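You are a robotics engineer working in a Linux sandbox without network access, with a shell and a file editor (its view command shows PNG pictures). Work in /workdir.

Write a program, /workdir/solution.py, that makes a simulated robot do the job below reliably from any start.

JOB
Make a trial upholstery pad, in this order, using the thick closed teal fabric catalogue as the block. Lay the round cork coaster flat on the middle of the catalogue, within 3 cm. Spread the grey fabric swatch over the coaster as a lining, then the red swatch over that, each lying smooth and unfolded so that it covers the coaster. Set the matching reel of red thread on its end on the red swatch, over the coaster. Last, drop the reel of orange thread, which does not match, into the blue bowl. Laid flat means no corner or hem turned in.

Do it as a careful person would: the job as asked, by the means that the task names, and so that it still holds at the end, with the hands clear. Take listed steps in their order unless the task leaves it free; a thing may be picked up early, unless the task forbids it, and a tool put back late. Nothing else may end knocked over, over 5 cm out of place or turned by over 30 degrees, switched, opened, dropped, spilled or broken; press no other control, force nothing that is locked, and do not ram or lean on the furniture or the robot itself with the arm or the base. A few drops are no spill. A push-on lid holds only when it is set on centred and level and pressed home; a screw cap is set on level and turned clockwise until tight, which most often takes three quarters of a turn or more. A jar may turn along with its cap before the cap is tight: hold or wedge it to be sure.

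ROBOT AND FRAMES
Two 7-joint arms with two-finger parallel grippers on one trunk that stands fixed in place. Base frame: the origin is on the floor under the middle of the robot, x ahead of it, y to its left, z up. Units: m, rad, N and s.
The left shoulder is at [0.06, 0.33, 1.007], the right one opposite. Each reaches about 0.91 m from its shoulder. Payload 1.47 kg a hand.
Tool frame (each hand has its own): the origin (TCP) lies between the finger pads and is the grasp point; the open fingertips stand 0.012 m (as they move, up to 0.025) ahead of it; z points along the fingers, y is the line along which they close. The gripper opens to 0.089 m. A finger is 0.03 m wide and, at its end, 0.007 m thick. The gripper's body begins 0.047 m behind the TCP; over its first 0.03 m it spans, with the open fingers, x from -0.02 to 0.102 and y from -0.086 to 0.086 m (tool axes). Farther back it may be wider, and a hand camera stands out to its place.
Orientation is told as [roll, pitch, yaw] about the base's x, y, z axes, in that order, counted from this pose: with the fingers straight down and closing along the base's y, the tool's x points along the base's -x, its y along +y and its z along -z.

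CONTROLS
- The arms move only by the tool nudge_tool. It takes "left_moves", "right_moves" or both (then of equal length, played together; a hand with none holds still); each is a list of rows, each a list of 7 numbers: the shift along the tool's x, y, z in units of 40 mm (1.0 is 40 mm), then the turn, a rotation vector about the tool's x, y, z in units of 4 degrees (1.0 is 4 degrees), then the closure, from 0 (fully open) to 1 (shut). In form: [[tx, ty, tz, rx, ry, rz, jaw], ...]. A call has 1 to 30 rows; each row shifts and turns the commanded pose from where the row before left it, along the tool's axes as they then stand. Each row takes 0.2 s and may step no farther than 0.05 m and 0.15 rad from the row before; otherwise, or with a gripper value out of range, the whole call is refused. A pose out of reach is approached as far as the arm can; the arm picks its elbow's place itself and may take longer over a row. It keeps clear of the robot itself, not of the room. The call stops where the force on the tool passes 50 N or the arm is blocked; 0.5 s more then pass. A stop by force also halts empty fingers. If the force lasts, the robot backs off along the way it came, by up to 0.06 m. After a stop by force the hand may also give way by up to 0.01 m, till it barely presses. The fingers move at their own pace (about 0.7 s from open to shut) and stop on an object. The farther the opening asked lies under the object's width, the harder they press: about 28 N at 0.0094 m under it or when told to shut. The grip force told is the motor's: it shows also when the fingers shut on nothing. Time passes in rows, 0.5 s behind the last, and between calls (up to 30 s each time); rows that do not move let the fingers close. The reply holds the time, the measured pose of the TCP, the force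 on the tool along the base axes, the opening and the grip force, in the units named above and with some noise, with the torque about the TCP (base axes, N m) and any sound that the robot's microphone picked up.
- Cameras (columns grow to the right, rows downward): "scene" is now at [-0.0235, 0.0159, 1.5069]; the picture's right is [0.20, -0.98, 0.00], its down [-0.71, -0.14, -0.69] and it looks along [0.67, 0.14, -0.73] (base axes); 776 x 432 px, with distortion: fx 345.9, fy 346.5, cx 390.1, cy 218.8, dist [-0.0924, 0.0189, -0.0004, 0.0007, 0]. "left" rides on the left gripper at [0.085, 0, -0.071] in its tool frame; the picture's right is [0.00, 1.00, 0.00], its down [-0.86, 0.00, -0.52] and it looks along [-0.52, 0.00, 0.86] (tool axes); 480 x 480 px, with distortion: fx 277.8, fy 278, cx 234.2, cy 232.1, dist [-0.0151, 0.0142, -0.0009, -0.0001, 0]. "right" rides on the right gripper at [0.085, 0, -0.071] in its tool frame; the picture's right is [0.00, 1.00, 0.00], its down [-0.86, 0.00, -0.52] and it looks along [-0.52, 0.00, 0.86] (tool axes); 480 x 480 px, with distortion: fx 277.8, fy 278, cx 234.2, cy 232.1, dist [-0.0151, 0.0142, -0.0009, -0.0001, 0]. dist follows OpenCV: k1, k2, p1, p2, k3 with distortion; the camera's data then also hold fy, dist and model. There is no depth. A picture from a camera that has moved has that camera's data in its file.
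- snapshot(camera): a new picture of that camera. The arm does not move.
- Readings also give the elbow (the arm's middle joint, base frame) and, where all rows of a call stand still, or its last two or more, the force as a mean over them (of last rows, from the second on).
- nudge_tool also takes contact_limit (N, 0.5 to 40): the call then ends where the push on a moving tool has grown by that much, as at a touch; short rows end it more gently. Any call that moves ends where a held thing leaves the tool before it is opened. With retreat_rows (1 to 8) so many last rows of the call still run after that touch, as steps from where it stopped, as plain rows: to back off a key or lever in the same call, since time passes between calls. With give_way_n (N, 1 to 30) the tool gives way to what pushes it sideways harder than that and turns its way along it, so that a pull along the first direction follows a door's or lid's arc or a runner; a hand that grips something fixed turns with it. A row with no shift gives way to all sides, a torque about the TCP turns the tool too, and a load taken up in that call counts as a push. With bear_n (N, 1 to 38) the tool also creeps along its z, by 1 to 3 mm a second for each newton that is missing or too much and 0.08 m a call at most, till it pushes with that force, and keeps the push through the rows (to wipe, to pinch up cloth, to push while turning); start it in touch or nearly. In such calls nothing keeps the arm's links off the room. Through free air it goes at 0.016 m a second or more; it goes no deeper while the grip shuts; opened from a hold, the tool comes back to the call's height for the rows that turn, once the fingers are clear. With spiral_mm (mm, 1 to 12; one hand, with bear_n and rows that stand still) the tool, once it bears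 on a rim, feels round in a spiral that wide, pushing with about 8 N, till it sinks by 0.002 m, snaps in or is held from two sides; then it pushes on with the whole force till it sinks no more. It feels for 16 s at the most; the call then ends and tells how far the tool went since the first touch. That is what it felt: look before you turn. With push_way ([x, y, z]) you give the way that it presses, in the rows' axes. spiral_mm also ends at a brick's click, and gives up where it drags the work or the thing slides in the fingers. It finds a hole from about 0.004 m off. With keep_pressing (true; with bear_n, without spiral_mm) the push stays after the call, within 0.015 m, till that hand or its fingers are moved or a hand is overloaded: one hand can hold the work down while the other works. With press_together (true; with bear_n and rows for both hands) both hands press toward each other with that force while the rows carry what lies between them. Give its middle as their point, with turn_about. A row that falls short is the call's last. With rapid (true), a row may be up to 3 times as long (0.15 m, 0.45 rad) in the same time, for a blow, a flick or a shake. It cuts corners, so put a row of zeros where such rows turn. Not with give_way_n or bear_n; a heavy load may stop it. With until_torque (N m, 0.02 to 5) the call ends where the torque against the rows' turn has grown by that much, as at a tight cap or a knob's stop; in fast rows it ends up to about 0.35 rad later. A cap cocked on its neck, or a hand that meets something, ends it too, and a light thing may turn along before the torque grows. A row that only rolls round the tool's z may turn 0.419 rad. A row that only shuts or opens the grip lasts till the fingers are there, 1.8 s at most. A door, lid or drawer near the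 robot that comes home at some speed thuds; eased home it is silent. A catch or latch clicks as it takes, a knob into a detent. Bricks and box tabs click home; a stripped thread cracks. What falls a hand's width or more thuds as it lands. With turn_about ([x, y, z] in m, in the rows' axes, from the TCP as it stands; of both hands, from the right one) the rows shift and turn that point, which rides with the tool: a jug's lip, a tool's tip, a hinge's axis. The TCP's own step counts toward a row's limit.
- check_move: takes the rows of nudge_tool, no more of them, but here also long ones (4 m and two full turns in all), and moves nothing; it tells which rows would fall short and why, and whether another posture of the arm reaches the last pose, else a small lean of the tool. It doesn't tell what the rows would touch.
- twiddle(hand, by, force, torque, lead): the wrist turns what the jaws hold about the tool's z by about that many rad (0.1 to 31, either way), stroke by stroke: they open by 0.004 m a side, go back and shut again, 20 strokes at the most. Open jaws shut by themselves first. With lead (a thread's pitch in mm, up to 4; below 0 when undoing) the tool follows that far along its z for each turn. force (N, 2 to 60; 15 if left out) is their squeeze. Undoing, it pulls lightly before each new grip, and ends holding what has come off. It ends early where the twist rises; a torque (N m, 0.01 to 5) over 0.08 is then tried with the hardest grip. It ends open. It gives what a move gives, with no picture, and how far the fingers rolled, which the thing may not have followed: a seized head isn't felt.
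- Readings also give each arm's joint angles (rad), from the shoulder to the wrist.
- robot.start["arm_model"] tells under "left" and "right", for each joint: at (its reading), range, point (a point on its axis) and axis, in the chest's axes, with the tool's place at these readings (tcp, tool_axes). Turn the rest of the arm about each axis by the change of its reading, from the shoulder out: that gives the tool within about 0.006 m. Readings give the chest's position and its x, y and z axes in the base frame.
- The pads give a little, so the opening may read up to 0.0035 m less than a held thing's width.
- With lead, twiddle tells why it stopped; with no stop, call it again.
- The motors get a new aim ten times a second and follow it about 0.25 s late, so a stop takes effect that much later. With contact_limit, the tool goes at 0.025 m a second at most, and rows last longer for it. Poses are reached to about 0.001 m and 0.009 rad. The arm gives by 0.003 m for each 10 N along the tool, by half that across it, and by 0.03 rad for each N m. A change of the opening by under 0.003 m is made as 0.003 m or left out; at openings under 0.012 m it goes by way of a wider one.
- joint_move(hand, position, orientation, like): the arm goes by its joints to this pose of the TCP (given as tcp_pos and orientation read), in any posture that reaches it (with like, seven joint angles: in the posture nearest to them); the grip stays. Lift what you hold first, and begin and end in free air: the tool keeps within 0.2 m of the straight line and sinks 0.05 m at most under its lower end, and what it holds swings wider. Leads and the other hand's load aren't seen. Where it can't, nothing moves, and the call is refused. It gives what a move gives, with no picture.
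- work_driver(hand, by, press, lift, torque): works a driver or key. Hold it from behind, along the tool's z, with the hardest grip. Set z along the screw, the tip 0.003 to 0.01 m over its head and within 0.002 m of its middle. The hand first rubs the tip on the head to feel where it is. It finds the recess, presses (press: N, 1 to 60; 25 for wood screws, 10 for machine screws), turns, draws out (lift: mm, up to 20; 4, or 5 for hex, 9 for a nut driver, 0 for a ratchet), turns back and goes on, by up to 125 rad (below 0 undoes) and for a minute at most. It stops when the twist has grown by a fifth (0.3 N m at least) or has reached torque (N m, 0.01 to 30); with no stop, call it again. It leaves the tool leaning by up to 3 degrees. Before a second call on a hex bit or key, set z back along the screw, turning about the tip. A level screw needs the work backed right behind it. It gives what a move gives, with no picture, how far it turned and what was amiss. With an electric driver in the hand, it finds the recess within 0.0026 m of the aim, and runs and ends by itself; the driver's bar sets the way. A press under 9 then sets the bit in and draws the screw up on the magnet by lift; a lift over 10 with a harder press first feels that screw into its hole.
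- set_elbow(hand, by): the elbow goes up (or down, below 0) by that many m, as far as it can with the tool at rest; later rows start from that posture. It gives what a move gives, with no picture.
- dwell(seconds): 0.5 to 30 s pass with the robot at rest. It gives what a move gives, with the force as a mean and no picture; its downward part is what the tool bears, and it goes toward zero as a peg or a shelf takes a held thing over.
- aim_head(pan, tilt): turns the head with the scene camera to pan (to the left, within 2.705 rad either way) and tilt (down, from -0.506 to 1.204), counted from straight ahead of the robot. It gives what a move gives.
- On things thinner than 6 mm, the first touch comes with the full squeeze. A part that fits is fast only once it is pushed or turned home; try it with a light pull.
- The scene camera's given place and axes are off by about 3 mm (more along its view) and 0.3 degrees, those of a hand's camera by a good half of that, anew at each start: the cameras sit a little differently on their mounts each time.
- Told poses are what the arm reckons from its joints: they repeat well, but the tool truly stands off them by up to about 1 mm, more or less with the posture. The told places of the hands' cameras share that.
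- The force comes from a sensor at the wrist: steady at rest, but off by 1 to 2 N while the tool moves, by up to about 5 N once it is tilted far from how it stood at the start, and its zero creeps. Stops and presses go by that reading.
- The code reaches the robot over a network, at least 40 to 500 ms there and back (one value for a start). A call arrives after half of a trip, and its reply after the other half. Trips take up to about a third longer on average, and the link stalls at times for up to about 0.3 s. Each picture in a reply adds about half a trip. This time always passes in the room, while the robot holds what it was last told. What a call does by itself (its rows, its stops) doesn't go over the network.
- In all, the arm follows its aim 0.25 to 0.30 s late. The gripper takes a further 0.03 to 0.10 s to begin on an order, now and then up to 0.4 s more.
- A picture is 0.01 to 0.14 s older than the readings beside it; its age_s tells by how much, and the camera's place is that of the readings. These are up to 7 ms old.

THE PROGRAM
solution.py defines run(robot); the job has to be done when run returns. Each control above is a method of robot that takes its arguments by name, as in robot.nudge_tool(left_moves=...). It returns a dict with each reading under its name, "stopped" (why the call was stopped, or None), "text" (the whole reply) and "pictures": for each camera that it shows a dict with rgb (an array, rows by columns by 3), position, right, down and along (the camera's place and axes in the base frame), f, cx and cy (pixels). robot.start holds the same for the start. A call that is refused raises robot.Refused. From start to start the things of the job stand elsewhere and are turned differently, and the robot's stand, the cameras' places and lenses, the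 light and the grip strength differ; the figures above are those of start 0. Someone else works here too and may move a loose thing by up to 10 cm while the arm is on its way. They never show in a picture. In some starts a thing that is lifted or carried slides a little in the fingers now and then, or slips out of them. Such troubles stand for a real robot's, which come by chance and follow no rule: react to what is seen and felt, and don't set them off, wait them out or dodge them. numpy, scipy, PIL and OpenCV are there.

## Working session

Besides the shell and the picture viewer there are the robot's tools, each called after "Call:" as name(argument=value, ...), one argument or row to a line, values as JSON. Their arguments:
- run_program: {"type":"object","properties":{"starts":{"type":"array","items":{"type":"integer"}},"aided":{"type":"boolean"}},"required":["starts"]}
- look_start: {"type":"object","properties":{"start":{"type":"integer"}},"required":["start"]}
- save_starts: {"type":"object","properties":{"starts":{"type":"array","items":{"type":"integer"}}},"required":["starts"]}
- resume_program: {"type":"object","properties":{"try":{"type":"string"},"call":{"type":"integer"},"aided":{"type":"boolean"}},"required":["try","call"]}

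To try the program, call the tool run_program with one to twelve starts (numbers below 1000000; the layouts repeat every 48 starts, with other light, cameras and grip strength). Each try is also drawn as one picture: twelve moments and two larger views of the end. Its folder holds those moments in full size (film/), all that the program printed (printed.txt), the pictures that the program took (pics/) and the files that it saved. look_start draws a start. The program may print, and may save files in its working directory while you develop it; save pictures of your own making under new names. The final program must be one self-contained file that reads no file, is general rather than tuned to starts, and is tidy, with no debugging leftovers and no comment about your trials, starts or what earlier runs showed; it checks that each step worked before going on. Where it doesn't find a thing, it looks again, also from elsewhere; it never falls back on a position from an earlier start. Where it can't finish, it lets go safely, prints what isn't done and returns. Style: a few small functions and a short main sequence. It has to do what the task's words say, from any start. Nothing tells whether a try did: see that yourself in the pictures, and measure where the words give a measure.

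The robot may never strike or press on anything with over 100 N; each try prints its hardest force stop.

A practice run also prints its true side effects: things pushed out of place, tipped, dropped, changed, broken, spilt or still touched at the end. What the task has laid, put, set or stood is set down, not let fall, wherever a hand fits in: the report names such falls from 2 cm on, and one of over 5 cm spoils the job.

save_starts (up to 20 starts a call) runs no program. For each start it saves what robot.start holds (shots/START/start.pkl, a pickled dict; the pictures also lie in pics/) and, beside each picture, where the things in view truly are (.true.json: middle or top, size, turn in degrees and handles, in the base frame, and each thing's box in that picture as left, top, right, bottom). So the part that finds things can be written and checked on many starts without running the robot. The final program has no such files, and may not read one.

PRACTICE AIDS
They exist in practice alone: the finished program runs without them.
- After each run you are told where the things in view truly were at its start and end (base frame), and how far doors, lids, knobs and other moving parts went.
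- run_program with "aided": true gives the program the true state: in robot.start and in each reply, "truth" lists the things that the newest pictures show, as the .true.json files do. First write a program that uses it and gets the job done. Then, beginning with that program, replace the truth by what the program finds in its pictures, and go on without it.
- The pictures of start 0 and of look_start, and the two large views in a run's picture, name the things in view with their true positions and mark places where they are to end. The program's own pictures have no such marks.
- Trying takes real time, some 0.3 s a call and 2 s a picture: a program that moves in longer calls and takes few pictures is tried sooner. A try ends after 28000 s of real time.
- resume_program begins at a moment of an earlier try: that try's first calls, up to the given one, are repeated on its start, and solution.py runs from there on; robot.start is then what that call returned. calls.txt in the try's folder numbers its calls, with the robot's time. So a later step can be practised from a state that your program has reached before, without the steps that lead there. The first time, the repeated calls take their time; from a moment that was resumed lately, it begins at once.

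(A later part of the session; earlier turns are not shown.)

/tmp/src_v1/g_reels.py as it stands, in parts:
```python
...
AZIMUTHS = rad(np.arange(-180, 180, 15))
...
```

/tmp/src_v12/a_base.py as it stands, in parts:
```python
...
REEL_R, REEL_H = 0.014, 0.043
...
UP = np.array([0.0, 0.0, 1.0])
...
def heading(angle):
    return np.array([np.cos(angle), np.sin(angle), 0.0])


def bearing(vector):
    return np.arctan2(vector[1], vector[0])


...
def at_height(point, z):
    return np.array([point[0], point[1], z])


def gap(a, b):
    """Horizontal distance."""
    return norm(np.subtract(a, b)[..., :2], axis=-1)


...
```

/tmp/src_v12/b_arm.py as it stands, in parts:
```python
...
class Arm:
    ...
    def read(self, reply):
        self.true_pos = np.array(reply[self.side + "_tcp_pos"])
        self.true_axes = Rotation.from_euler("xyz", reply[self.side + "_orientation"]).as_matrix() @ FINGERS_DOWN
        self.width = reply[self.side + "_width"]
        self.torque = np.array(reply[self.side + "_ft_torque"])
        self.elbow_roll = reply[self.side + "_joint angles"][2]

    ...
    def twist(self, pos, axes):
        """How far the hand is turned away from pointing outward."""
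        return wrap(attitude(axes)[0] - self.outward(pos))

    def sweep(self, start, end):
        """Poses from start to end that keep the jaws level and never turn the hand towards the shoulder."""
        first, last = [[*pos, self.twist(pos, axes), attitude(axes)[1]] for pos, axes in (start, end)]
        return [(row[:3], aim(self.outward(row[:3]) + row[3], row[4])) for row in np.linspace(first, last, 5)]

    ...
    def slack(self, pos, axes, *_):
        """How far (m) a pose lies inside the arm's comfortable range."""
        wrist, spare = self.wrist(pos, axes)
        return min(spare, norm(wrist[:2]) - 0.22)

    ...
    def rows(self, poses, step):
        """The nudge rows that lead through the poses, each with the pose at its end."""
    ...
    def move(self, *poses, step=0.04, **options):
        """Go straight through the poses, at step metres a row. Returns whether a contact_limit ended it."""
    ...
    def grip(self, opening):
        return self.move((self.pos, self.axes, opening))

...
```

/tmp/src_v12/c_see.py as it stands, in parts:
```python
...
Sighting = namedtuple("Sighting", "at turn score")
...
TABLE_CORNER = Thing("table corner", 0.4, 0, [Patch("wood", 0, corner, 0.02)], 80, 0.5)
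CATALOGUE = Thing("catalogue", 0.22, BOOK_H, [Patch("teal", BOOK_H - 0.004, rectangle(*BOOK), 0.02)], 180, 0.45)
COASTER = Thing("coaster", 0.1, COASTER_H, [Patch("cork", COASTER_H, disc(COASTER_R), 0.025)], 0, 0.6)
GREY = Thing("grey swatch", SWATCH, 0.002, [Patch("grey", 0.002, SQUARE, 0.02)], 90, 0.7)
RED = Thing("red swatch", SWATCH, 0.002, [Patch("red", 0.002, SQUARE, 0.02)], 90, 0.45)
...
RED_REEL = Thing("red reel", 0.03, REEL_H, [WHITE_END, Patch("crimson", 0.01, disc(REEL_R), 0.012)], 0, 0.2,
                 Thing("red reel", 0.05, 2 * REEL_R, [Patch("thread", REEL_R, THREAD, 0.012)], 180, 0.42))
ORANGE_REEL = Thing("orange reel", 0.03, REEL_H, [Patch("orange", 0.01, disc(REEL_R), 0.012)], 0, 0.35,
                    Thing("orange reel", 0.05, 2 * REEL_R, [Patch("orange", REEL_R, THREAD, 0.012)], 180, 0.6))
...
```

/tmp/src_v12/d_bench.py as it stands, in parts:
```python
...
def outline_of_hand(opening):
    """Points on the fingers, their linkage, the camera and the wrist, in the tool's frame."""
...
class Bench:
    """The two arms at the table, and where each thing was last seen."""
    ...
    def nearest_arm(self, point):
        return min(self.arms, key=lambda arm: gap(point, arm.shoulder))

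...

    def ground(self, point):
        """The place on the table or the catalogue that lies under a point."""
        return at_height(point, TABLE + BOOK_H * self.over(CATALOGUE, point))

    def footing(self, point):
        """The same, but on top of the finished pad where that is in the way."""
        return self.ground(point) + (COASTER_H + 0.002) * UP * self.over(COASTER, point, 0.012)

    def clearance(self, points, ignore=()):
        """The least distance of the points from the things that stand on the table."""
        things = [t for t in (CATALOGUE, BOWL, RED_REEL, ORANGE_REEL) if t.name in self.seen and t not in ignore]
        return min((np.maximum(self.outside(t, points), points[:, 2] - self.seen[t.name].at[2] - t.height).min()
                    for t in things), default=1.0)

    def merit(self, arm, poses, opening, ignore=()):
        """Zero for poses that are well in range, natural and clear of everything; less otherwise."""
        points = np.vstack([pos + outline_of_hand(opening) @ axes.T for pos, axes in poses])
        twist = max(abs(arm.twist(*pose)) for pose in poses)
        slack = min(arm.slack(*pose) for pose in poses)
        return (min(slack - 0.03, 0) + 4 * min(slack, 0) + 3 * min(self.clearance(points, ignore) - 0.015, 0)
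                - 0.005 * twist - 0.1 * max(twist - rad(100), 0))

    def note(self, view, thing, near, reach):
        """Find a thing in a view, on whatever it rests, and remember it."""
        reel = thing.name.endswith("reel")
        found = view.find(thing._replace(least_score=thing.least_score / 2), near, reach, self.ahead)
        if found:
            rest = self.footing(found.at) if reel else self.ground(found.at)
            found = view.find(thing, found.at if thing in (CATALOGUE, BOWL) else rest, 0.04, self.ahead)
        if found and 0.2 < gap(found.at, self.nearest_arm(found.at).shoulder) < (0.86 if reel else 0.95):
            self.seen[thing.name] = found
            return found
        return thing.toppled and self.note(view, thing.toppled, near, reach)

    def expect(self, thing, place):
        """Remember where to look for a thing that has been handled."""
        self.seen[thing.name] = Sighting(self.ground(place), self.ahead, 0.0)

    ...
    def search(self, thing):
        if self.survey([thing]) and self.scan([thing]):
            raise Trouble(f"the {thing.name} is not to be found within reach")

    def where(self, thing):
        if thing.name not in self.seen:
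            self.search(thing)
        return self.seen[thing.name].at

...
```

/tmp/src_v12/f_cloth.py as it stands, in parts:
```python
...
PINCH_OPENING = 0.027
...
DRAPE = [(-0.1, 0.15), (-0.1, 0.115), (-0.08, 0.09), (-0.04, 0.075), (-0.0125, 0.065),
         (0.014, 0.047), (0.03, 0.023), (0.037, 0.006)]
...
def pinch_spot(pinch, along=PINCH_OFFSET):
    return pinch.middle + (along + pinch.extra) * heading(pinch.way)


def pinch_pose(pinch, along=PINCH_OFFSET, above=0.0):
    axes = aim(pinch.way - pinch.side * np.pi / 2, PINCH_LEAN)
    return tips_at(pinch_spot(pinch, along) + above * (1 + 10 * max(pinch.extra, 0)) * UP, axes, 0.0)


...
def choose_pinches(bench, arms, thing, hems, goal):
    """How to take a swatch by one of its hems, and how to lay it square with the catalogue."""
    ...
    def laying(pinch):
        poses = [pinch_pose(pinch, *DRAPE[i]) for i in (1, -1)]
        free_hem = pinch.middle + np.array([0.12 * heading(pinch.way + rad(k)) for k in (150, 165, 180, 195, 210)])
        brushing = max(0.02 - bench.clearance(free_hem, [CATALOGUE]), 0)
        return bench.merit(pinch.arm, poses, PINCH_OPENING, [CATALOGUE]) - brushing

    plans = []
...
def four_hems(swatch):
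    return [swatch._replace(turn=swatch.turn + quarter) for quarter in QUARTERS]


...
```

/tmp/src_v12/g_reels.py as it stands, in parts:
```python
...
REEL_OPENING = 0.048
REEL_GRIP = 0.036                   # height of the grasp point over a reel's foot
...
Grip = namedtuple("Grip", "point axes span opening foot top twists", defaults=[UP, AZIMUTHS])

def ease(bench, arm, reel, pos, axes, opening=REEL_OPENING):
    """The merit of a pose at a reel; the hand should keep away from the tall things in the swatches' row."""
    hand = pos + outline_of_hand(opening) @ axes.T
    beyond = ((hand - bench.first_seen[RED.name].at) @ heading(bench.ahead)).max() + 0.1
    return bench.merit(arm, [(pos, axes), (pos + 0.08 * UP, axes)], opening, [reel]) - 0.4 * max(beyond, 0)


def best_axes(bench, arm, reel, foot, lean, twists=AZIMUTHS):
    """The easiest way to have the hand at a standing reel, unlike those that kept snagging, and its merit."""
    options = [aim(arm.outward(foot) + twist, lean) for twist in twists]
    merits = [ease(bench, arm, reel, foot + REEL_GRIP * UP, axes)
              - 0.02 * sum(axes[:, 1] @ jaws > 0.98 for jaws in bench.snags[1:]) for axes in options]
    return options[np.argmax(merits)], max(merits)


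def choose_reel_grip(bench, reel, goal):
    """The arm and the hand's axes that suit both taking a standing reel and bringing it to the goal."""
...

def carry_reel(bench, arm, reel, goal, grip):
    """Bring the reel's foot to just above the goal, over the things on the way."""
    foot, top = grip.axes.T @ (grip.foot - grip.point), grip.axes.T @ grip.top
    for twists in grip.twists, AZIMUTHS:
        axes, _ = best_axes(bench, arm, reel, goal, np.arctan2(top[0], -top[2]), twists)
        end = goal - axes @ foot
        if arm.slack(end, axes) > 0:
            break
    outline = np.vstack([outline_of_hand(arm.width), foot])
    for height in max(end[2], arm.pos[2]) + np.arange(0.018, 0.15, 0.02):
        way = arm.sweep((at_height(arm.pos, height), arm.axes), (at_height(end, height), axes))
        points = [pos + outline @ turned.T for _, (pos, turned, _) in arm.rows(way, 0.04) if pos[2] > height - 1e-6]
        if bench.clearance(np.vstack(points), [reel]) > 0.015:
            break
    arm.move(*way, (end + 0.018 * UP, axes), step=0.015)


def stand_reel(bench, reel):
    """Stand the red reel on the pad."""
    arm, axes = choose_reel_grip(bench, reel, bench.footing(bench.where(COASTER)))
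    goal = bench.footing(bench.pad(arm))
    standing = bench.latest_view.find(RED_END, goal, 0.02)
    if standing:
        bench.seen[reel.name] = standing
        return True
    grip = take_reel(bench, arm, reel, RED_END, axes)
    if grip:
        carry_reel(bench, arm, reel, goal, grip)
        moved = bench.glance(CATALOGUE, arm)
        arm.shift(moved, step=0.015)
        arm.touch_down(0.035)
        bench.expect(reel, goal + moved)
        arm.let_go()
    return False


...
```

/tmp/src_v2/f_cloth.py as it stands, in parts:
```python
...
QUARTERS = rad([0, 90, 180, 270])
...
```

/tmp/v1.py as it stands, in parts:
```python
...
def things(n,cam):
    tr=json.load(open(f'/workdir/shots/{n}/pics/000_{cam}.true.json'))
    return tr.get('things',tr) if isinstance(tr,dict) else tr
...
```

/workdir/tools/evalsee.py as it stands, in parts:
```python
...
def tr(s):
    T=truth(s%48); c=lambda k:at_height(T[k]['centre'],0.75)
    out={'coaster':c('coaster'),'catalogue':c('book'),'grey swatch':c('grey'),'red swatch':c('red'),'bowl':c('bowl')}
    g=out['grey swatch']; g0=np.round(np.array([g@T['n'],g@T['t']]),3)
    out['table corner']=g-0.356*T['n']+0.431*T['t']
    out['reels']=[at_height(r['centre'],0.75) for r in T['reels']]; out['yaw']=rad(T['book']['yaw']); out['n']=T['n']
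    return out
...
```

```bash
cd /workdir && ls -t dev | head -8; for f in $(ls -t dev | head -2); do echo "=== $f"; cat dev/$f | head -120; done
```

```text
x16.py
x17.py
x14.py
harness.py
x15.py
x13.py
x12.py
x11.py
=== x16.py
_SEED, _COUNT = 11, 1
_P = ['drape_over_coaster', 'drape_over_coaster', 'drape']
_SLIPS = {'grey swatch': _P, 'red swatch': _P}
STEPS[3:] = []
def persist(bench, step, thing):
    for _ in range(6):
        try:
            if step(bench, thing):
                return
        except (Setback, bench.robot.Refused):
            bench.free_hands(thing)
    raise Trouble(f"the {thing.name} does not come to its place")
=== x17.py
_CASES = {380.0: ('red', {'grey': [0.857, 0.038, 0.75], 'red': [0.855, -0.122, 0.75]}, [0.759, -0.141, 0.75]), 300.2: ('red', {'grey': [0.857, 0.038, 0.75], 'red': [0.855, -0.122, 0.75]}, [0.569, -0.029, 0.778]), 234.9: ('grey', {'grey': [0.79, 0.095, 0.75], 'red': [0.79, -0.065, 0.75]}, [0.8, 0.107, 0.75]), 362.7: ('red', {'grey': [0.79, 0.095, 0.75], 'red': [0.79, -0.065, 0.75]}, [0.57, 0.168, 0.778]), 183.9: ('grey', {'grey': [0.79, 0.095, 0.75], 'red': [0.79, -0.065, 0.75]}, [0.541, 0.184, 0.778]), 700.0: ('red', {'grey': [0.857, 0.038, 0.75], 'red': [0.855, -0.122, 0.75]}, [0.58, -0.006, 0.778]), 447.4: ('red', {'grey': [0.857, 0.038, 0.75], 'red': [0.855, -0.122, 0.75]}, [0.573, -0.05, 0.778])}
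class _Done(Exception): pass
def persist(*a): pass
_lo = lies_open
def _experiment(robot):
    name, first, at = _CASES[min(_CASES, key=lambda t: abs(t - robot.start['t']))]
    thing = GREY if name == 'grey' else RED
    bench = Bench(robot)
    bench.survey([CATALOGUE, RED_REEL, ORANGE_REEL, BOWL])
    bench.expect(COASTER, bench.where(CATALOGUE))
    for t, k in (GREY, 'grey'), (RED, 'red'): bench.first_seen[t.name] = bench.seen[t.name] = Sighting(np.array(first[k]), 0, 1)
    if thing is RED:
        bench.expect(GREY, bench.where(CATALOGUE))
        bench.seen[GREY.name] = bench.seen[GREY.name]._replace(turn=bench.seen[CATALOGUE.name].turn)
    bench.expect(thing, np.array(at))
    global lies_open
    inner = lies_open
    def lies_open(view, thing, swatch):
        r = inner(view, thing, swatch)
        if r and gap(swatch.at, first[name]) < 0.07: raise _Done
        return r
    with suppress(_Done):
        for _ in range(4):
            try: spread(bench, thing)
            except Setback: bench.free_hands(thing)
_peel = peel_off
def peel_off(p):
    _peel(p); p.arm.picture()
def _verdict(robot): pass
```

```bash
cd /workdir && cat dev/harness.py; echo ======; cat dev/inject.py; echo ======; cat tools/inj.sh; echo =====; cat tools/plancheck.py | head -60; head -5 dev/x1[0-5].py
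```

```text
# ======== development harness (not part of the final program)
import json as _json, pickle as _pickle, time as _time, traceback as _tb
np.set_printoptions(precision=3, suppress=True, linewidth=200)
_run = run
_LOG = open('log.txt', 'w')
_state = {'truth': [], 't': 0, 'n': 0, 'views': []}
def _log(*a):
    print(f"[{_state['n']:3d} {_state['t']:6.1f}]", *a, file=_LOG); _LOG.flush()
_NAMES = {'catalogue': 'fabric catalogue', 'coaster': 'coaster', 'grey swatch': 'fabric swatch', 'red swatch': 'fabric swatch', 'bowl': 'slop bowl',
          'red reel': 'thread spool', 'orange reel': 'thread spool', "reel's hole": 'thread spool'}
class _Spy:
    def __init__(s, robot): s._r = robot; s.start = robot.start; s.Refused = robot.Refused
    def __getattr__(s, name):
        def call(**kw):
            _state['n'] += 1
            try: r = getattr(s._r, name)(**kw)
            except s.Refused as e:
                _log('REFUSED', name, str(e)[:300]); raise
            _state['t'] = r.get('t', _state['t'])
            if name == 'snapshot':
                _state['truth'] = r.get('truth', [])
                p = dict(r['pictures'][kw['camera']]); p['rgb'] = cv2.imencode('.png', p['rgb'])[1]
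                _state['views'].append((_state['n'], kw['camera'], p, _state['truth'], r.get(kw['camera'] + '_width')))
            extra = [l for l in r['text'].split('\n') if not l.startswith(('t:', 'left_', 'right_', 'chest', 'head pan', 'taken', 'left joints', 'right joints')) and 'changed by as much' not in l]
            side = kw.get('hand') or ('left' if 'left_moves' in kw else 'right' if 'right_moves' in kw else None)
            if side:
                opt = {k: v for k, v in kw.items() if k in ('contact_limit', 'bear_n')}
                if opt or _state.get('phase') == 'reach_for_hem': opt['T'] = np.array(r[side + '_ft_torque'])
                _log(' ', name[:5], side[0], np.array(r[side + '_tcp_pos']), 'w', r[side + '_width'], 'F', np.round(r[side + '_contact_force'], 1), 'q', np.round(r[side + '_joint angles'], 1), 'el', round(r[side + '_elbow'][2], 2), opt or '', ('!! ' + ' | '.join(extra)[:260]) if extra else '')
            return r
        return call
_find = View.find
def _spy_find(self, thing, near, reach, facing=0.0):
    f = _find(self, thing._replace(least_score=0), near, reach, facing)
    ts = [t for t in _state['truth'] if t['name'] == _NAMES.get(thing.name) and 'centre' in t]
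    note = ''
    if ts:
        t = min(ts, key=lambda t: gap(t['centre'], f.at))
        note = f"err {np.round((f.at - t['centre'])[:2] * 1000)} " + ' '.join(f'{k}={t[k]}' for k in ('centre', 'tilt', 'lies_open', 'top_z') if k in t)
    _log('SEE', thing.name, f'{f.score:.2f}', 'ok' if f.score >= thing.least_score else 'NO', f.at, f'{np.degrees(f.turn):.0f}', note)
    return f if f.score >= thing.least_score else None
View.find = _spy_find
def _trace(name):
    fn = globals()[name]
    def wrapped(*a, **k):
        _log('>>', name, a[2].name if name == 'persist' else ''); _state['phase'] = name
        outer = _state.get('step')
        if name == 'persist': _state['step'] = a[2].name
        try: out = fn(*a, **k)
        except (Setback, Trouble) as e:
            _log('<< RAISED', name, repr(e)); raise
        if name == 'persist': _state['step'] = outer
        if name == 'grasp': _log('<< grip lean', round(np.degrees(attitude(out.axes)[1])), 'twist', round(np.degrees(a[1].twist(out.point, out.axes))), 'w', a[1].width, 'top', out.top)
        if isinstance(out, (bool, np.bool_)): _log('<<', name, out)
        return out
    globals()[name] = wrapped
for _n in ('reach_for_hem push_coaster drag_coaster scoop_coaster set_coaster_down pinch_up drape drape_over_coaster release_and_pat lies_open peel_off put_back take_reel take_toppled_reel take_upturned_reel upper_end grasp carry_reel persist' + ' ' + globals().get('_EXTRA', '')).split():
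    if _n in globals(): _trace(_n)
_reach = reach_for_hem
def reach_for_hem(p):
    _spy_reach = _log('TAKE', pinch_spot(p), 'way', round(np.degrees(p.way)), 'side', round(p.side, 1), 'extra', round(p.extra, 3)); return _reach(p)
_cloth_plan = cloth_plan
def cloth_plan(b, t):
    r = _cloth_plan(b, t); _log('TAKE area', round(r[1].sum() * CELL ** 2 / SWATCH ** 2, 2)); return r
def _verdict_full(robot):
    robot.aim_head(pan=robot.start['head pan, tilt'][0], tilt=0.85); robot.snapshot(camera='scene')
    T = _state['truth']; P = lambda t: np.array(t.get('centre', t.get('top')))
    last = lambda name: [t for v in _state['views'] for t in v[3] if t['name'] == name][-1]
    book, co, bowl = P(last('fabric catalogue')), P(last('coaster')), P(last('slop bowl'))
    out = f'coaster {gap(book, co) * 1000:.0f}'; ok = gap(book, co) < 0.025
    sw = sorted((t for t in T if t['name'] == 'fabric swatch' and gap(P(t), co) < 0.07), key=lambda t: P(t)[2]); ok &= len(sw) == 2
    for t in sw:
        c = np.array(t['own_corners'])[:, :2]; e = np.roll(c, -1, 0) - c; d = co[:2] - c
        m = (abs(e[:, 0] * d[:, 1] - e[:, 1] * d[:, 0]) / norm(e, axis=1)).min() - 0.05
        out += f" | margin {m * 1000:.0f} open {t['lies_open']} top {t['top_z']}"; ok &= m > 0 and t['lies_open'] > 0.97
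    sp = [t for t in T if t['name'] == 'thread spool'] + [t for v in _state['views'][-2:-1] for t in v[3] if t['name'] == 'thread spool']
    r = min(sp, key=lambda t: gap(P(t), co)); o = min(sp, key=lambda t: gap(P(t), bowl))
    out += f" | reel {gap(P(r), co) * 1000:.0f} tilt {r['tilt']} | bowl {gap(P(o), bowl) * 1000:.0f}"; ok &= gap(P(r), co) < 0.025 and r['tilt'] < 5 and gap(P(o), bowl) < 0.05
    text = open('log.txt').read()
    _log('VERDICT', 'GOOD' if ok else 'BAD', out, '| setbacks', text.count('RAISED'), 'slips', text.count('): the held thing left the tool; the commanded pose is now the measured one\')'), 'drapes', text.count('>> drape '), 'pinches', text.count('>> pinch_up'))
def run(robot):
    try: globals().get('_experiment', _run)(_Spy(robot))
    except Exception:
        _log(_tb.format_exc()); print(_tb.format_exc()[-600:])
    try: globals().get("_verdict", _verdict_full)(_Spy(robot))
    except Exception: _log(_tb.format_exc())
    _pickle.dump(_state['views'], open('views.pkl', 'wb'))
======

# dev only: let things slip at chosen moments, to practise the recoveries
def _experiment(robot):
    rng = np.random.default_rng(int(abs(robot.start['left_tcp_pos'][0]) * 1e4 + abs(robot.start['right_tcp_pos'][1]) * 1e6) + _SEED)
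    left = {}
    for thing, phases in _SLIPS.items():
        for i in rng.choice(len(phases), _COUNT): left.setdefault((thing, phases[i]), []).append(1)
    nudge = robot.nudge_tool
    class R:
        start = robot.start; Refused = robot.Refused
        def __getattr__(s, n): return getattr(robot, n)
        def nudge_tool(s, **kw):
            key = 'left_moves' if 'left_moves' in kw else 'right_moves'; rows = kw[key]
            ph = (_state.get('step'), _state.get('phase'))
            if left.get(ph) and len(kw) == 1 and len(rows) > 6 and all(r[6] > 0.999 for r in rows):
                left[ph].pop()
                k = int(rng.integers(2, min(len(rows) - 2, 27)))
                w = {'coaster': 0.03, 'grey swatch': 0.014, 'red swatch': 0.014}.get(ph[0], 0.036)
                rows = [list(r) for r in rows[:k + 3]]
                for r in rows[-3:]: r[6] = 1 - w / OPEN
                nudge(**{key: rows})
                r = dict(nudge(**{key: [[0] * 6 + [1 - w / OPEN]] + [[0] * 6 + [1.0]]}))
                r['stopped'] = r['text'] = 'the held thing left the tool'
                _log('!!!! injected slip', ph, k)
                return r
            return nudge(**kw)
    _run(R())
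======
#!/bin/bash
# inj.sh SEED COUNT things
cd /workdir
python3 - "$@" <<'P' > /tmp/inj.py
import sys
A={'c':('coaster',['scoop_coaster']),'g':('grey swatch',['pinch_up','drape_over_coaster','drape']),'r':('red swatch',['pinch_up','drape_over_coaster','drape']),'R':('red reel',['carry_reel']),'O':('orange reel',['carry_reel'])}
print(f"\n_SEED, _COUNT, _SLIPS = {sys.argv[1]}, {sys.argv[2]}, {dict(A[k] for k in sys.argv[3])}")
print(open('/workdir/dev/inject.py').read())
P
./build.sh dev /tmp/inj.py
=====
import sys,time; sys.argv=['x','none']; exec(open('tools/evalsee.py').read())
import glob; exec(''.join(open(f).read() for f in sorted(glob.glob('src/*.py'))))
class R:
    start={'head pan, tilt':[0.2,0.8],'left_tcp_pos':[0.4,0.2,1.1],'right_tcp_pos':[0.4,-0.2,1.1],'left_orientation':[0,0,0],'right_orientation':[0,0,0],'left_width':0.0888,'right_width':0.0888,'left_joint angles':[0]*7,'right_joint angles':[0]*7}
def az(axes): return round(np.degrees(bearing(axes[:,2]-axes[:,0]*axes[2,2]))), round(np.degrees(np.arcsin(axes[2,0])))
did=[]
push_coaster=lambda *a: did.append('push'); drag_coaster=lambda *a: did.append('DRAG')
for s in range(48):
    T=tr(s); b=Bench(R); a=bearing(T['n']); b.ahead=a; t0=time.time()
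    for k in ('catalogue','coaster','grey swatch','red swatch','bowl'): b.seen[k]=Sighting(T[k],T['yaw'] if k=='catalogue' else a,1)
    b.seen['red reel']=Sighting(T['reels'][0],0,1); b.seen['orange reel']=Sighting(T['reels'][1],0,1)
    b.first_seen=dict(b.seen)
    edge=Sighting(T['table corner'],a,1); end=slide_towards_edge(b,b.left,T['coaster'],edge)
    line=f"{s} {did[-1]}"
    b.expect(COASTER,T['catalogue']); goal=b.where(COASTER)+0.006*UP
    for k in ('grey swatch','red swatch'):
        t,l=choose_pinches(b,b.arms,RED,four_hems(b.seen[k]),goal)
        line+=f" |{t.arm.side[0]}{t.side:+d} {t.arm.slack(*pinch_pose(t,-0.01,0.15)):.2f} {l.arm.slack(*pinch_pose(l,*DRAPE[0])):.2f}"
    for k,(reel,g) in enumerate(((RED_REEL,goal),(ORANGE_REEL,T['bowl']+0.085*UP))):
        arm,t=choose_reel_grip(b,reel,g); l,m=best_axes(b,arm,reel,g,np.arcsin(t[2,0]))
        line+=f" |{arm.side[0]} {az(t)}{az(l)[0]} {b.merit(arm,[(T['reels'][k]+0.036*UP,t)],0.048,[reel]):.2f} {m:.2f}"
    print(line, f'{time.time()-t0:.1f}')
==> dev/x10.py <==

def _experiment(robot):
    bench = Bench(robot)
    bench.scan(bench.survey([CATALOGUE, COASTER, GREY, RED, RED_REEL, ORANGE_REEL, BOWL]))
    persist(bench, lay_coaster, COASTER)

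==> dev/x11.py <==

_set_down = set_coaster_down
def set_coaster_down(arm, centre, azimuth):
    rng = np.random.default_rng(int(abs(centre[0]) * 1e4))
    off = rng.uniform(0.025, 0.055) * heading(rng.uniform(0, 6.28))

==> dev/x12.py <==
_AHEAD, _RED_AT = -0.2865, [0.796, -0.121, 0.75]
def _experiment(robot):
    bench = Bench(robot)
    bench.ahead = _AHEAD
    bench.scan(bench.survey([CATALOGUE, RED, RED_REEL, ORANGE_REEL, BOWL]))

==> dev/x13.py <==
_CASTS = [(1.3, 0.95, 0.68), (0.6, 1, 1.3), (0.8, 1.1, 0.8), (1.15, 0.85, 1.15), (0.55, 0.55, 0.55), (1.25, 1.25, 1.25), (0.75, 0.95, 1.4)]
class _Cast:
    def __init__(s, robot):
        s._r = robot; s.start = robot.start; s.Refused = robot.Refused
        rng = np.random.default_rng(int(abs(robot.start['left_tcp_pos'][0]) * 1e4 + abs(robot.start['right_tcp_pos'][1]) * 1e6))

==> dev/x14.py <==
def _experiment(robot):
    bench = Bench(robot)
    for arm in bench.arms:
        if arm.pos[2] < 1.0: arm.let_go()
    bench.scan(bench.survey([CATALOGUE, COASTER, RED, RED_REEL, ORANGE_REEL, BOWL]))

==> dev/x15.py <==
def _show(robot, tag):
    robot.snapshot(camera='scene')
    for t in _state['truth']:
        if t['name'] == 'fabric swatch' and t['lies_open'] < 0.995: _log('SHOW', tag, t['centre'], t['lies_open'], t['own_corners'])
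def _experiment(robot):
```

```bash
cd /workdir && python3 - <<'E'
import glob,re,numpy as np
for f in sorted(glob.glob('runs/*/log.txt')):
    L=open(f).read().split('\n'); ph=''; step=''
    for i,l in enumerate(L):
        m=re.search(r'>> (\w+) ?(.*)',l)
        if m:
            ph=m[1]
            if ph=='persist': step=m[2]
        inj='injected slip' in l
        nat='left the tool' in l and 'nudge' in l and not any('injected' in x for x in L[i:i+3])
        if (inj or nat) and 'reel' in step:
            pos=[re.search(r'nudge \w \[(.*?)\]',x) for x in L[max(i-3,0):i+1]]; pos=[p for p in pos if p]
            p=np.array(pos[-1][1].split(),float)
            nxt=[re.search(r'centre=\[(.*?)\] tilt=([\d.]+)',x) for x in L[i:] if 'SEE '+step in x and 'centre' in x]
            nxt=[n for n in nxt if n]
            c=np.array(nxt[0][1].split(','),float) if nxt else None
            v=[x for x in L if 'VERDICT' in x]
            print(f.split('/')[1], 'inj' if inj else 'NAT', step, ph, 'h %.3f'%(p[2]-0.786), None if c is None else 'moved %.3f tilt %s z %.3f'%(np.hypot(*(c-p)[:2]),nxt[0][2],c[2]), v[0][21:26] if v else '')
E
```

```text
020_start20 NAT red reel carry_reel h 0.054 moved 0.052 tilt 90 z 0.764 
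020_start7 NAT orange reel carry_reel h 0.103 moved 0.092 tilt 90 z 0.764 
023_start31 NAT red reel carry_reel h 0.053 moved 0.030 tilt 90 z 0.764 BAD c
025_start11 inj red reel carry_reel h 0.053 moved 0.082 tilt 90 z 0.764 GOOD 
025_start11 inj orange reel carry_reel h 0.104 None GOOD 
025_start12 inj red reel carry_reel h 0.055 moved 0.239 tilt 0 z 0.771 BAD c
025_start22 inj red reel carry_reel h 0.054 moved 0.166 tilt 0 z 0.771 BAD c
025_start22 NAT red reel carry_reel h 0.052 moved 0.152 tilt 0 z 0.771 BAD c
025_start22 NAT red reel carry_reel h 0.046 moved 0.088 tilt 90 z 0.764 BAD c
025_start22 NAT red reel carry_reel h 0.052 moved 0.009 tilt 90 z 0.764 BAD c
026_start22 NAT red reel carry_reel h 0.054 moved 0.167 tilt 0 z 0.771 GOOD 
027_start16 inj red reel carry_reel h 0.055 moved 0.068 tilt 90 z 0.764 BAD c
027_start16 inj red reel carry_reel h 0.049 moved 0.026 tilt 90 z 0.764 BAD c
027_start24 inj red reel carry_reel h 0.055 moved 0.082 tilt 90 z 0.764 GOOD 
027_start24 inj red reel carry_reel h 0.046 moved 0.122 tilt 90 z 0.764 GOOD 
027_start24 inj orange reel carry_reel h 0.103 None GOOD 
027_start25 inj red reel carry_reel h 0.054 moved 0.145 tilt 0 z 0.771 GOOD 
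027_start25 inj red reel carry_reel h 0.046 moved 0.003 tilt 90 z 0.800 GOOD 
027_start25 inj orange reel carry_reel h 0.104 moved 0.175 tilt 90 z 0.764 GOOD 
027_start25 inj orange reel carry_reel h 0.094 moved 0.079 tilt 90 z 0.764 GOOD 
027_start26 inj red reel carry_reel h 0.054 moved 0.098 tilt 90 z 0.764 GOOD 
027_start26 inj red reel carry_reel h 0.052 moved 0.036 tilt 90 z 0.764 GOOD 
027_start26 inj orange reel carry_reel h 0.103 moved 0.043 tilt 90 z 0.764 GOOD 
027_start26 inj orange reel carry_reel h 0.094 None GOOD 
027_start27 inj red reel carry_reel h 0.054 moved 0.049 tilt 90 z 0.764 GOOD 
027_start27 inj red reel carry_reel h 0.048 moved 0.107 tilt 90 z 0.764 GOOD 
027_start27 NAT red reel carry_reel h 0.048 moved 0.160 tilt 90 z 0.764 GOOD 
027_start27 inj orange reel carry_reel h 0.103 moved 0.083 tilt 90 z 0.764 GOOD 
027_start27 inj orange reel carry_reel h 0.061 moved 0.011 tilt 90 z 0.764 GOOD 
036_start22 NAT red reel carry_reel h 0.054 moved 0.025 tilt 90 z 0.764 BAD c
036_start22 NAT red reel carry_reel h 0.051 moved 0.043 tilt 180 z 0.771 BAD c
041_start106 NAT red reel carry_reel h 0.054 moved 0.041 tilt 0 z 0.771 GOOD 
043_start102 NAT red reel carry_reel h 0.054 moved 0.208 tilt 0 z 0.771 GOOD 
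048_start126 NAT orange reel carry_reel h 0.103 moved 0.135 tilt 90 z 0.764 BAD c
050_start144 inj orange reel carry_reel h 0.102 moved 0.228 tilt 90 z 0.764 GOOD 
050_start145 inj orange reel carry_reel h 0.103 moved 0.076 tilt 180 z 0.771 GOOD 
050_start147 inj orange reel carry_reel h 0.103 moved 0.081 tilt 90 z 0.764 GOOD 
050_start148 inj orange reel carry_reel h 0.103 None GOOD 
050_start149 inj orange reel carry_reel h 0.103 moved 0.148 tilt 90 z 0.764 GOOD 
050_start150 inj orange reel carry_reel h 0.103 moved 0.114 tilt 90 z 0.764 GOOD 
050_start151 NAT red reel carry_reel h 0.054 moved 0.034 tilt 90 z 0.764 GOOD 
050_start151 inj orange reel carry_reel h 0.103 moved 0.074 tilt 90 z 0.764 GOOD 
050_start152 inj orange reel carry_reel h 0.103 moved 0.132 tilt 90 z 0.764 GOOD 
050_start153 inj orange reel carry_reel h 0.103 moved 0.055 tilt 90 z 0.764 GOOD 
050_start154 inj orange reel carry_reel h 0.103 moved 0.044 tilt 90 z 0.764 GOOD 
050_start155 inj orange reel carry_reel h 0.104 None GOOD 
081_start5002 NAT red reel carry_reel h 0.054 moved 0.092 tilt 90 z 0.014 BAD c
```

```bash
cd /workdir && python3 - <<'E'
import glob,re,numpy as np,collections
# did the catalogue or the bowl ever jump in an aided log?
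n=0
for f in sorted(glob.glob('runs/*/log.txt')):
    T=open(f).read(); n+=1
    for name in ('catalogue','bowl'):
        cs=np.array([[float(x) for x in m.split(',')] for m in re.findall(r'SEE '+name+r' .*?centre=\[(.*?)\]',T)])
        if len(cs)>1 and np.hypot(*(cs[-1]-cs[0])[:2])>0.02: print(f,name,cs[0],cs[-1])
print(n)
E
sed -n 1,30p tools/evalsee.py
```

```text
runs/081_start5007/log.txt catalogue [0.471 0.449 0.764] [0.413 0.45  0.764]
248
import sys,time; sys.path.insert(0,'tools')
import numpy as np
from data import load as loadrun, STARTS
from cam import load as loadpic; from truth import truth
G={}; exec(open('src/a_base.py').read()+open('src/c_see.py').read(),G); globals().update(G)
np.set_printoptions(precision=3,suppress=True,linewidth=200)
def tr(s):
    T=truth(s%48); c=lambda k:at_height(T[k]['centre'],0.75)
    out={'coaster':c('coaster'),'catalogue':c('book'),'grey swatch':c('grey'),'red swatch':c('red'),'bowl':c('bowl')}
    g=out['grey swatch']; g0=np.round(np.array([g@T['n'],g@T['t']]),3)
    out['table corner']=g-0.356*T['n']+0.431*T['t']
    out['reels']=[at_height(r['centre'],0.75) for r in T['reels']]; out['yaw']=rad(T['book']['yaw']); out['n']=T['n']
    return out
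def err(th,f,T):
    if 'reel' in th.name: return min((f.at-r for r in T['reels']),key=norm)[:2]
    return (f.at-T[th.name])[:2]
ALL=[TABLE_CORNER,CATALOGUE,COASTER,GREY,RED,BOWL,RED_REEL,ORANGE_REEL]
if __name__=='__main__':
  if sys.argv[1]=='survey':
    for s in STARTS:
        log,_=loadrun(s); T=tr(s); p=log[0][1]; v=View(p); t0=time.time(); line=''
        mid=at_height(0.6*heading(bearing(p['along'])),0.75)
        for th in ALL:
            f=v.find(th,mid,0.65); e=err(th,f,T)*1000
            line+=f' {th.name[:9]} {f.score:.2f}({e[0]:.0f},{e[1]:.0f})'
        print(s,line,round(time.time()-t0,1))
  if sys.argv[1]=='hand':
    for s in STARTS:
        log,_=loadrun(s); T=tr(s); line=''
        for tag,p,_,w in log[1:]:
```

```bash
cd /workdir && python3 - <<'E'
import re
def sub(f,a,b):
    s=open(f).read(); assert s.count(a)==1,(f,a,s.count(a)); open(f,'w').write(s.replace(a,b))
sub('src/d_bench.py','''    def ground(self, point):
''','''    def inland(self, point):
        """How far a point lies behind the table's near edge, once that is known."""
        edge = self.seen.get(TABLE_CORNER.name)
        return (point - edge.at) @ heading(edge.turn) if edge else np.inf

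    def ground(self, point):
''')
sub('src/d_bench.py','''        if found and 0.2 < gap(found.at, self.nearest_arm(found.at).shoulder) < (0.86 if reel else 0.95):
''','''        in_reach = found and 0.2 < gap(found.at, self.nearest_arm(found.at).shoulder) < (0.86 if reel else 0.95)
        if in_reach and self.inland(found.at) > -0.03:
''')
sub('src/f_cloth.py','''        return bench.merit(pinch.arm, poses, PINCH_OPENING, [CATALOGUE]) - brushing
''','''        near_the_edge = max(0.12 - bench.inland(pinch_spot(pinch, DRAPE[0][0])), 0)
        return bench.merit(pinch.arm, poses, PINCH_OPENING, [CATALOGUE]) - brushing - 0.4 * near_the_edge
''')
sub('src/g_reels.py','''def ease(bench, arm, reel, pos, axes, opening=REEL_OPENING):
    """The merit of a pose at a reel; the hand should keep away from the tall things in the swatches' row."""
    hand = pos + outline_of_hand(opening) @ axes.T
    beyond = ((hand - bench.first_seen[RED.name].at) @ heading(bench.ahead)).max() + 0.1
    return''','''def into_back_row(bench, points):
    """How far points reach into the swatches' row, where tall things stand."""
    return ((points - bench.first_seen[RED.name].at) @ heading(bench.ahead)).max() + 0.1


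def ease(bench, arm, reel, pos, axes, opening=REEL_OPENING):
    """The merit of a pose at a reel, with the hand best kept out of the back row."""
    beyond = into_back_row(bench, pos + outline_of_hand(opening) @ axes.T)
    return''')
s=open('src/g_reels.py').read()
a=s.index('def carry_reel'); b=s.index('def stand_reel')
s=s[:a]+'''def lowest_way(bench, arm, reel, foot, end, heights):
    """Poses to over end, at the first of the heights until something in the way calls for a later one."""
    way = [(arm.pos, arm.axes)]
    for _, (pos, axes, _) in arm.rows(arm.sweep(way[0], end), 0.014):
        rim = axes @ foot + REEL_H / 2 * np.array([heading(angle) for angle in QUARTERS])
        outline = np.vstack([outline_of_hand(arm.width) @ axes.T, rim])
        while len(heights) > 1 and bench.clearance(at_height(pos, heights[0]) + outline, [reel]) < 0.015:
            heights = heights[1:]
        if heights[0] > way[-1][0][2]:
            way.append((at_height(way[-1][0], heights[0]), way[-1][1]))
        way.append((at_height(pos, heights[0]), axes))
    return way[1:]


def carry_reel(bench, arm, reel, goal, grip):
    """Bring the reel's foot to just above the goal, close over the table where there is room."""
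    foot, top = grip.axes.T @ (grip.foot - grip.point), grip.axes.T @ grip.top
    for twists in grip.twists, AZIMUTHS:
        axes, _ = best_axes(bench, arm, reel, goal, np.arctan2(top[0], -top[2]), twists)
        end = goal - axes @ foot
        if arm.slack(end, axes) > 0:
            break
    high = max(end[2], arm.pos[2])
    heights = np.array([arm.pos[2], min(arm.pos[2] + 0.036, high), *(high + np.arange(0, 0.13, 0.02))]) + 0.018
    if not grip.top[2] or into_back_row(bench, grip.foot) > 0.02:
        heights = heights[2:]
    arm.move(*lowest_way(bench, arm, reel, foot, (end, axes), heights), (end + 0.018 * UP, axes), step=0.015)


'''+s[b:]
open('src/g_reels.py','w').write(s)
E
cat > tools/plan2.py <<'E'
import sys,time,glob; src=sys.argv[1]; sys.argv=['x','none']; exec(open('tools/evalsee.py').read())
exec(''.join(open(f).read() for f in sorted(glob.glob(src+'/*.py'))))
class R:
    start={'head pan, tilt':[0.2,0.8],'left_tcp_pos':[0.4,0.2,1.1],'right_tcp_pos':[0.4,-0.2,1.1],'left_orientation':[0,0,0],'right_orientation':[0,0,0],'left_width':0.0888,'right_width':0.0888,'left_joint angles':[0]*7,'right_joint angles':[0]*7,'left_ft_torque':[0]*3,'right_ft_torque':[0]*3}
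INL=[];SL=[];TW=[];EX=[[],[]]
for s in range(48):
    T=tr(s); b=Bench(R); a=bearing(T['n']); b.ahead=a
    for k in ('catalogue','coaster','grey swatch','red swatch','bowl'): b.seen[k]=Sighting(T[k],T['yaw'] if k=='catalogue' else a,1)
    b.seen['red reel']=Sighting(T['reels'][0],0,1); b.seen['orange reel']=Sighting(T['reels'][1],0,1)
    b.first_seen=dict(b.seen); b.seen['table corner']=Sighting(T['table corner'],a,1)
    b.expect(COASTER,T['catalogue']); goal=b.where(COASTER)+0.006*UP
    line=f"{s:2d} book {(goal-T['table corner'])@T['n']:.2f}"
    for th in (GREY,RED):
        t,l=choose_pinches(b,b.arms,th,four_hems(b.seen[th.name]),goal)
        inl=(pinch_spot(l,-0.1)-T['table corner'])@T['n']; sl=min(l.arm.slack(*pinch_pose(l,*DRAPE[i])) for i in (0,1,-1)); tw=np.degrees(l.arm.twist(*pinch_pose(l,*DRAPE[1])))
        INL.append(inl); SL.append(sl); TW.append(abs(tw))
        line+=f" |{t.arm.side[0]}{t.side:+d} inl {inl:.2f} sl {t.arm.slack(*pinch_pose(t,-0.01,0.15)):.2f} {sl:.2f} tw {tw:4.0f}"
    for k,(reel,g) in enumerate(((RED_REEL,goal+0.002*UP),(ORANGE_REEL,T['bowl']+0.085*UP))):
        arm,ax=choose_reel_grip(b,reel,g); foot=b.where(reel)
        arm.pos,arm.axes,arm.width,arm.opening=foot+REEL_GRIP*UP,ax,0.027,0
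        got=[]
        arm.move=lambda *p,step=0.04,**o: got.extend(x[1] for x in arm.rows(p,step))
        t0=time.time(); carry_reel(b,arm,reel,g,Grip(arm.pos,ax,0.028,0.048,foot))
        hs=np.array([p[0][2]-REEL_GRIP-b.footing(p[0])[2] for p in got]); hs[[gap(p[0],T['bowl'])<0.045 for p in got]]=0
        EX[k].append((hs>0.03).sum()); line+=f" |rows {len(got)} high {EX[k][-1]}"
        if k==0: b.expect(reel,g)
    if s<14: print(line)
print('inland',np.percentile(INL,[0,10,25,50]),'slack',np.percentile(SL,[0,10,25,50]),'twist',np.percentile(TW,[50,75,90,100]),'high rows',np.mean(EX,axis=1))
E
python3 tools/plan2.py /tmp/src_v12; python3 tools/plan2.py src
```

```text
 0 book 0.15 |l-1 inl 0.11 sl 0.06 0.18 tw   35 |r+1 inl 0.18 sl 0.06 0.14 tw  -11 |rows 25 high 14 |rows 24 high 17
 1 book 0.12 |l-1 inl 0.11 sl 0.11 0.14 tw   27 |r+1 inl 0.13 sl 0.10 0.19 tw  -27 |rows 25 high 14 |rows 28 high 21
 2 book 0.17 |l+1 inl 0.17 sl 0.02 0.09 tw   34 |r-1 inl 0.17 sl -0.02 0.05 tw  -38 |rows 25 high 14 |rows 24 high 17
 3 book 0.11 |l+1 inl 0.02 sl 0.07 0.17 tw  -16 |r-1 inl 0.05 sl 0.03 0.20 tw  -13 |rows 33 high 21 |rows 28 high 21
 4 book 0.11 |l-1 inl 0.09 sl 0.09 0.09 tw   26 |r+1 inl 0.14 sl 0.12 0.15 tw  -25 |rows 33 high 22 |rows 20 high 13
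 5 book 0.09 |l+1 inl 0.00 sl -0.01 0.15 tw  -18 |r-1 inl 0.05 sl 0.02 0.22 tw   -9 |rows 21 high 8 |rows 20 high 13
 6 book 0.11 |l+1 inl 0.09 sl 0.05 0.14 tw    8 |r-1 inl 0.02 sl 0.05 0.05 tw   21 |rows 41 high 29 |rows 32 high 25
 7 book 0.08 |l+1 inl 0.08 sl 0.01 0.06 tw   45 |r-1 inl 0.08 sl 0.00 0.19 tw  -35 |rows 25 high 14 |rows 36 high 29
 8 book 0.15 |l+1 inl 0.14 sl 0.01 0.18 tw   22 |r-1 inl 0.05 sl 0.00 0.03 tw   40 |rows 35 high 31 |rows 24 high 17
 9 book 0.09 |l-1 inl 0.11 sl 0.11 0.13 tw   14 |r-1 inl -0.01 sl 0.09 0.16 tw   30 |rows 29 high 15 |rows 24 high 17
10 book 0.10 |l+1 inl 0.10 sl 0.01 0.15 tw   36 |r-1 inl 0.10 sl 0.00 0.08 tw  -42 |rows 29 high 17 |rows 20 high 13
11 book 0.08 |l+1 inl 0.09 sl -0.01 0.07 tw   47 |r-1 inl 0.08 sl 0.02 0.17 tw  -33 |rows 25 high 15 |rows 28 high 18
12 book 0.11 |l+1 inl 0.11 sl -0.01 0.07 tw   44 |r-1 inl 0.10 sl 0.02 0.15 tw  -33 |rows 25 high 14 |rows 32 high 25
13 book 0.08 |l-1 inl 0.08 sl 0.12 0.08 tw   17 |l+1 inl 0.08 sl 0.05 0.11 tw   38 |rows 25 high 12 |rows 40 high 33
inland [-0.018  0.022  0.059  0.103] slack [0.028 0.072 0.127 0.152] twist [22.29  31.663 37.69  46.865] high rows [15.375 20.5  ]
 0 book 0.15 |l+1 inl 0.18 sl 0.05 0.13 tw   50 |r+1 inl 0.18 sl 0.06 0.14 tw  -11 |rows 27 high 5 |rows 27 high 18
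 1 book 0.12 |l+1 inl 0.13 sl 0.10 0.18 tw   45 |r+1 inl 0.13 sl 0.10 0.19 tw  -27 |rows 27 high 6 |rows 35 high 16
 2 book 0.17 |l+1 inl 0.17 sl 0.02 0.09 tw   34 |r-1 inl 0.17 sl -0.02 0.05 tw  -38 |rows 31 high 7 |rows 31 high 16
 3 book 0.11 |l-1 inl 0.19 sl 0.08 0.19 tw  -34 |r+1 inl 0.16 sl 0.04 0.21 tw    6 |rows 35 high 7 |rows 31 high 14
 4 book 0.11 |l+1 inl 0.14 sl 0.08 0.13 tw   45 |r+1 inl 0.14 sl 0.12 0.15 tw  -25 |rows 39 high 7 |rows 22 high 12
 5 book 0.09 |l+1 inl 0.00 sl -0.01 0.15 tw  -18 |r+1 inl 0.13 sl 0.03 0.22 tw   10 |rows 23 high 6 |rows 27 high 16
 6 book 0.11 |l-1 inl 0.14 sl 0.06 0.14 tw  -14 |r+1 inl 0.21 sl 0.06 0.00 tw   34 |rows 47 high 7 |rows 38 high 11
 7 book 0.08 |l+1 inl 0.08 sl 0.01 0.06 tw   45 |r-1 inl 0.08 sl 0.00 0.19 tw  -35 |rows 27 high 6 |rows 43 high 35
 8 book 0.15 |l+1 inl 0.14 sl 0.01 0.18 tw   22 |r-1 inl 0.05 sl 0.00 0.03 tw   40 |rows 38 high 30 |rows 27 high 15
 9 book 0.09 |l-1 inl 0.11 sl 0.11 0.13 tw   14 |r+1 inl 0.19 sl 0.10 0.16 tw   46 |rows 33 high 21 |rows 27 high 17
10 book 0.10 |l+1 inl 0.10 sl 0.01 0.15 tw   36 |r-1 inl 0.10 sl 0.00 0.08 tw  -42 |rows 31 high 7 |rows 27 high 13
11 book 0.08 |l+1 inl 0.09 sl -0.01 0.07 tw   47 |r+1 inl 0.18 sl 0.03 0.06 tw   69 |rows 27 high 6 |rows 35 high 21
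12 book 0.11 |l+1 inl 0.11 sl -0.01 0.07 tw   44 |r-1 inl 0.10 sl 0.02 0.15 tw  -33 |rows 27 high 6 |rows 35 high 13
13 book 0.08 |l-1 inl 0.18 sl 0.12 0.17 tw  -67 |r+1 inl 0.18 sl 0.08 0.11 tw   49 |rows 27 high 8 |rows 43 high 13
inland [0.001 0.104 0.135 0.165] slack [0.002 0.053 0.089 0.147] twist [33.65  46.449 59.966 78.253] high rows [ 9.146 15.25 ]
```

```bash
cd /workdir && python3 - <<'E'
s=open('src/g_reels.py').read()
a=s.index('def lowest_way'); b=s.index('def carry_reel')
s=s[:a]+'''def lowest_way(bench, arm, reel, foot, end, heights):
    """Poses to over end, each at the lowest of the heights that keeps the hand and the reel clear of things."""
    def lowest(pos, axes):
        rim = axes @ foot + REEL_H / 2 * np.array([heading(angle) for angle in QUARTERS])
        outline = np.vstack([outline_of_hand(arm.width) @ axes.T, rim])
        return next((z for z in heights if bench.clearance(at_height(pos, z) + outline, [reel]) > 0.015), heights[-1])

    way = [(arm.pos, arm.axes)]
    for _, (pos, axes, _) in arm.rows(arm.sweep(way[0], end), 0.014):
        height = max(lowest(*way[-1]), lowest(pos, axes))
        if height != way[-1][0][2]:
            way.append((at_height(way[-1][0], height), way[-1][1]))
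        way.append((at_height(pos, height), axes))
    return way[1:]


'''+s[b:]
open('src/g_reels.py','w').write(s)
E
python3 tools/plan2.py src; sed -n '/^def lowest_way/,/^def stand_reel/p' src/g_reels.py
```

```text
 0 book 0.15 |l+1 inl 0.18 sl 0.05 0.13 tw   50 |r+1 inl 0.18 sl 0.06 0.14 tw  -11 |rows 27 high 5 |rows 27 high 18
 1 book 0.12 |l+1 inl 0.13 sl 0.10 0.18 tw   45 |r+1 inl 0.13 sl 0.10 0.19 tw  -27 |rows 27 high 6 |rows 35 high 16
 2 book 0.17 |l+1 inl 0.17 sl 0.02 0.09 tw   34 |r-1 inl 0.17 sl -0.02 0.05 tw  -38 |rows 31 high 7 |rows 31 high 16
 3 book 0.11 |l-1 inl 0.19 sl 0.08 0.19 tw  -34 |r+1 inl 0.16 sl 0.04 0.21 tw    6 |rows 35 high 7 |rows 31 high 14
 4 book 0.11 |l+1 inl 0.14 sl 0.08 0.13 tw   45 |r+1 inl 0.14 sl 0.12 0.15 tw  -25 |rows 39 high 7 |rows 22 high 12
 5 book 0.09 |l+1 inl 0.00 sl -0.01 0.15 tw  -18 |r+1 inl 0.13 sl 0.03 0.22 tw   10 |rows 23 high 6 |rows 27 high 16
 6 book 0.11 |l-1 inl 0.14 sl 0.06 0.14 tw  -14 |r+1 inl 0.21 sl 0.06 0.00 tw   34 |rows 47 high 7 |rows 38 high 11
 7 book 0.08 |l+1 inl 0.08 sl 0.01 0.06 tw   45 |r-1 inl 0.08 sl 0.00 0.19 tw  -35 |rows 27 high 6 |rows 49 high 31
 8 book 0.15 |l+1 inl 0.14 sl 0.01 0.18 tw   22 |r-1 inl 0.05 sl 0.00 0.03 tw   40 |rows 45 high 25 |rows 27 high 15
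 9 book 0.09 |l-1 inl 0.11 sl 0.11 0.13 tw   14 |r+1 inl 0.19 sl 0.10 0.16 tw   46 |rows 34 high 12 |rows 27 high 17
10 book 0.10 |l+1 inl 0.10 sl 0.01 0.15 tw   36 |r-1 inl 0.10 sl 0.00 0.08 tw  -42 |rows 31 high 7 |rows 27 high 13
11 book 0.08 |l+1 inl 0.09 sl -0.01 0.07 tw   47 |r+1 inl 0.18 sl 0.03 0.06 tw   69 |rows 27 high 6 |rows 35 high 21
12 book 0.11 |l+1 inl 0.11 sl -0.01 0.07 tw   44 |r-1 inl 0.10 sl 0.02 0.15 tw  -33 |rows 27 high 6 |rows 35 high 13
13 book 0.08 |l-1 inl 0.18 sl 0.12 0.17 tw  -67 |r+1 inl 0.18 sl 0.08 0.11 tw   49 |rows 27 high 8 |rows 43 high 13
inland [0.001 0.104 0.135 0.165] slack [0.002 0.053 0.089 0.147] twist [33.65  46.449 59.966 78.253] high rows [ 8.292 15.167]
def lowest_way(bench, arm, reel, foot, end, heights):
    """Poses to over end, each at the lowest of the heights that keeps the hand and the reel clear of things."""
    def lowest(pos, axes):
        rim = axes @ foot + REEL_H / 2 * np.array([heading(angle) for angle in QUARTERS])
        outline = np.vstack([outline_of_hand(arm.width) @ axes.T, rim])
        return next((z for z in heights if bench.clearance(at_height(pos, z) + outline, [reel]) > 0.015), heights[-1])

    way = [(arm.pos, arm.axes)]
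    for _, (pos, axes, _) in arm.rows(arm.sweep(way[0], end), 0.014):
        height = max(lowest(*way[-1]), lowest(pos, axes))
        if height != way[-1][0][2]:
            way.append((at_height(way[-1][0], height), way[-1][1]))
        way.append((at_height(pos, height), axes))
    return way[1:]


def carry_reel(bench, arm, reel, goal, grip):
    """Bring the reel's foot to just above the goal, close over the table where there is room."""
    foot, top = grip.axes.T @ (grip.foot - grip.point), grip.axes.T @ grip.top
    for twists in grip.twists, AZIMUTHS:
        axes, _ = best_axes(bench, arm, reel, goal, np.arctan2(top[0], -top[2]), twists)
        end = goal - axes @ foot
        if arm.slack(end, axes) > 0:
            break
    high = max(end[2], arm.pos[2])
    heights = np.array([arm.pos[2], min(arm.pos[2] + 0.036, high), *(high + np.arange(0, 0.13, 0.02))]) + 0.018
    if not grip.top[2] or into_back_row(bench, grip.foot) > 0.02:
        heights = heights[2:]
    arm.move(*lowest_way(bench, arm, reel, foot, (end, axes), heights), (end + 0.018 * UP, axes), step=0.015)


def stand_reel(bench, reel):
```

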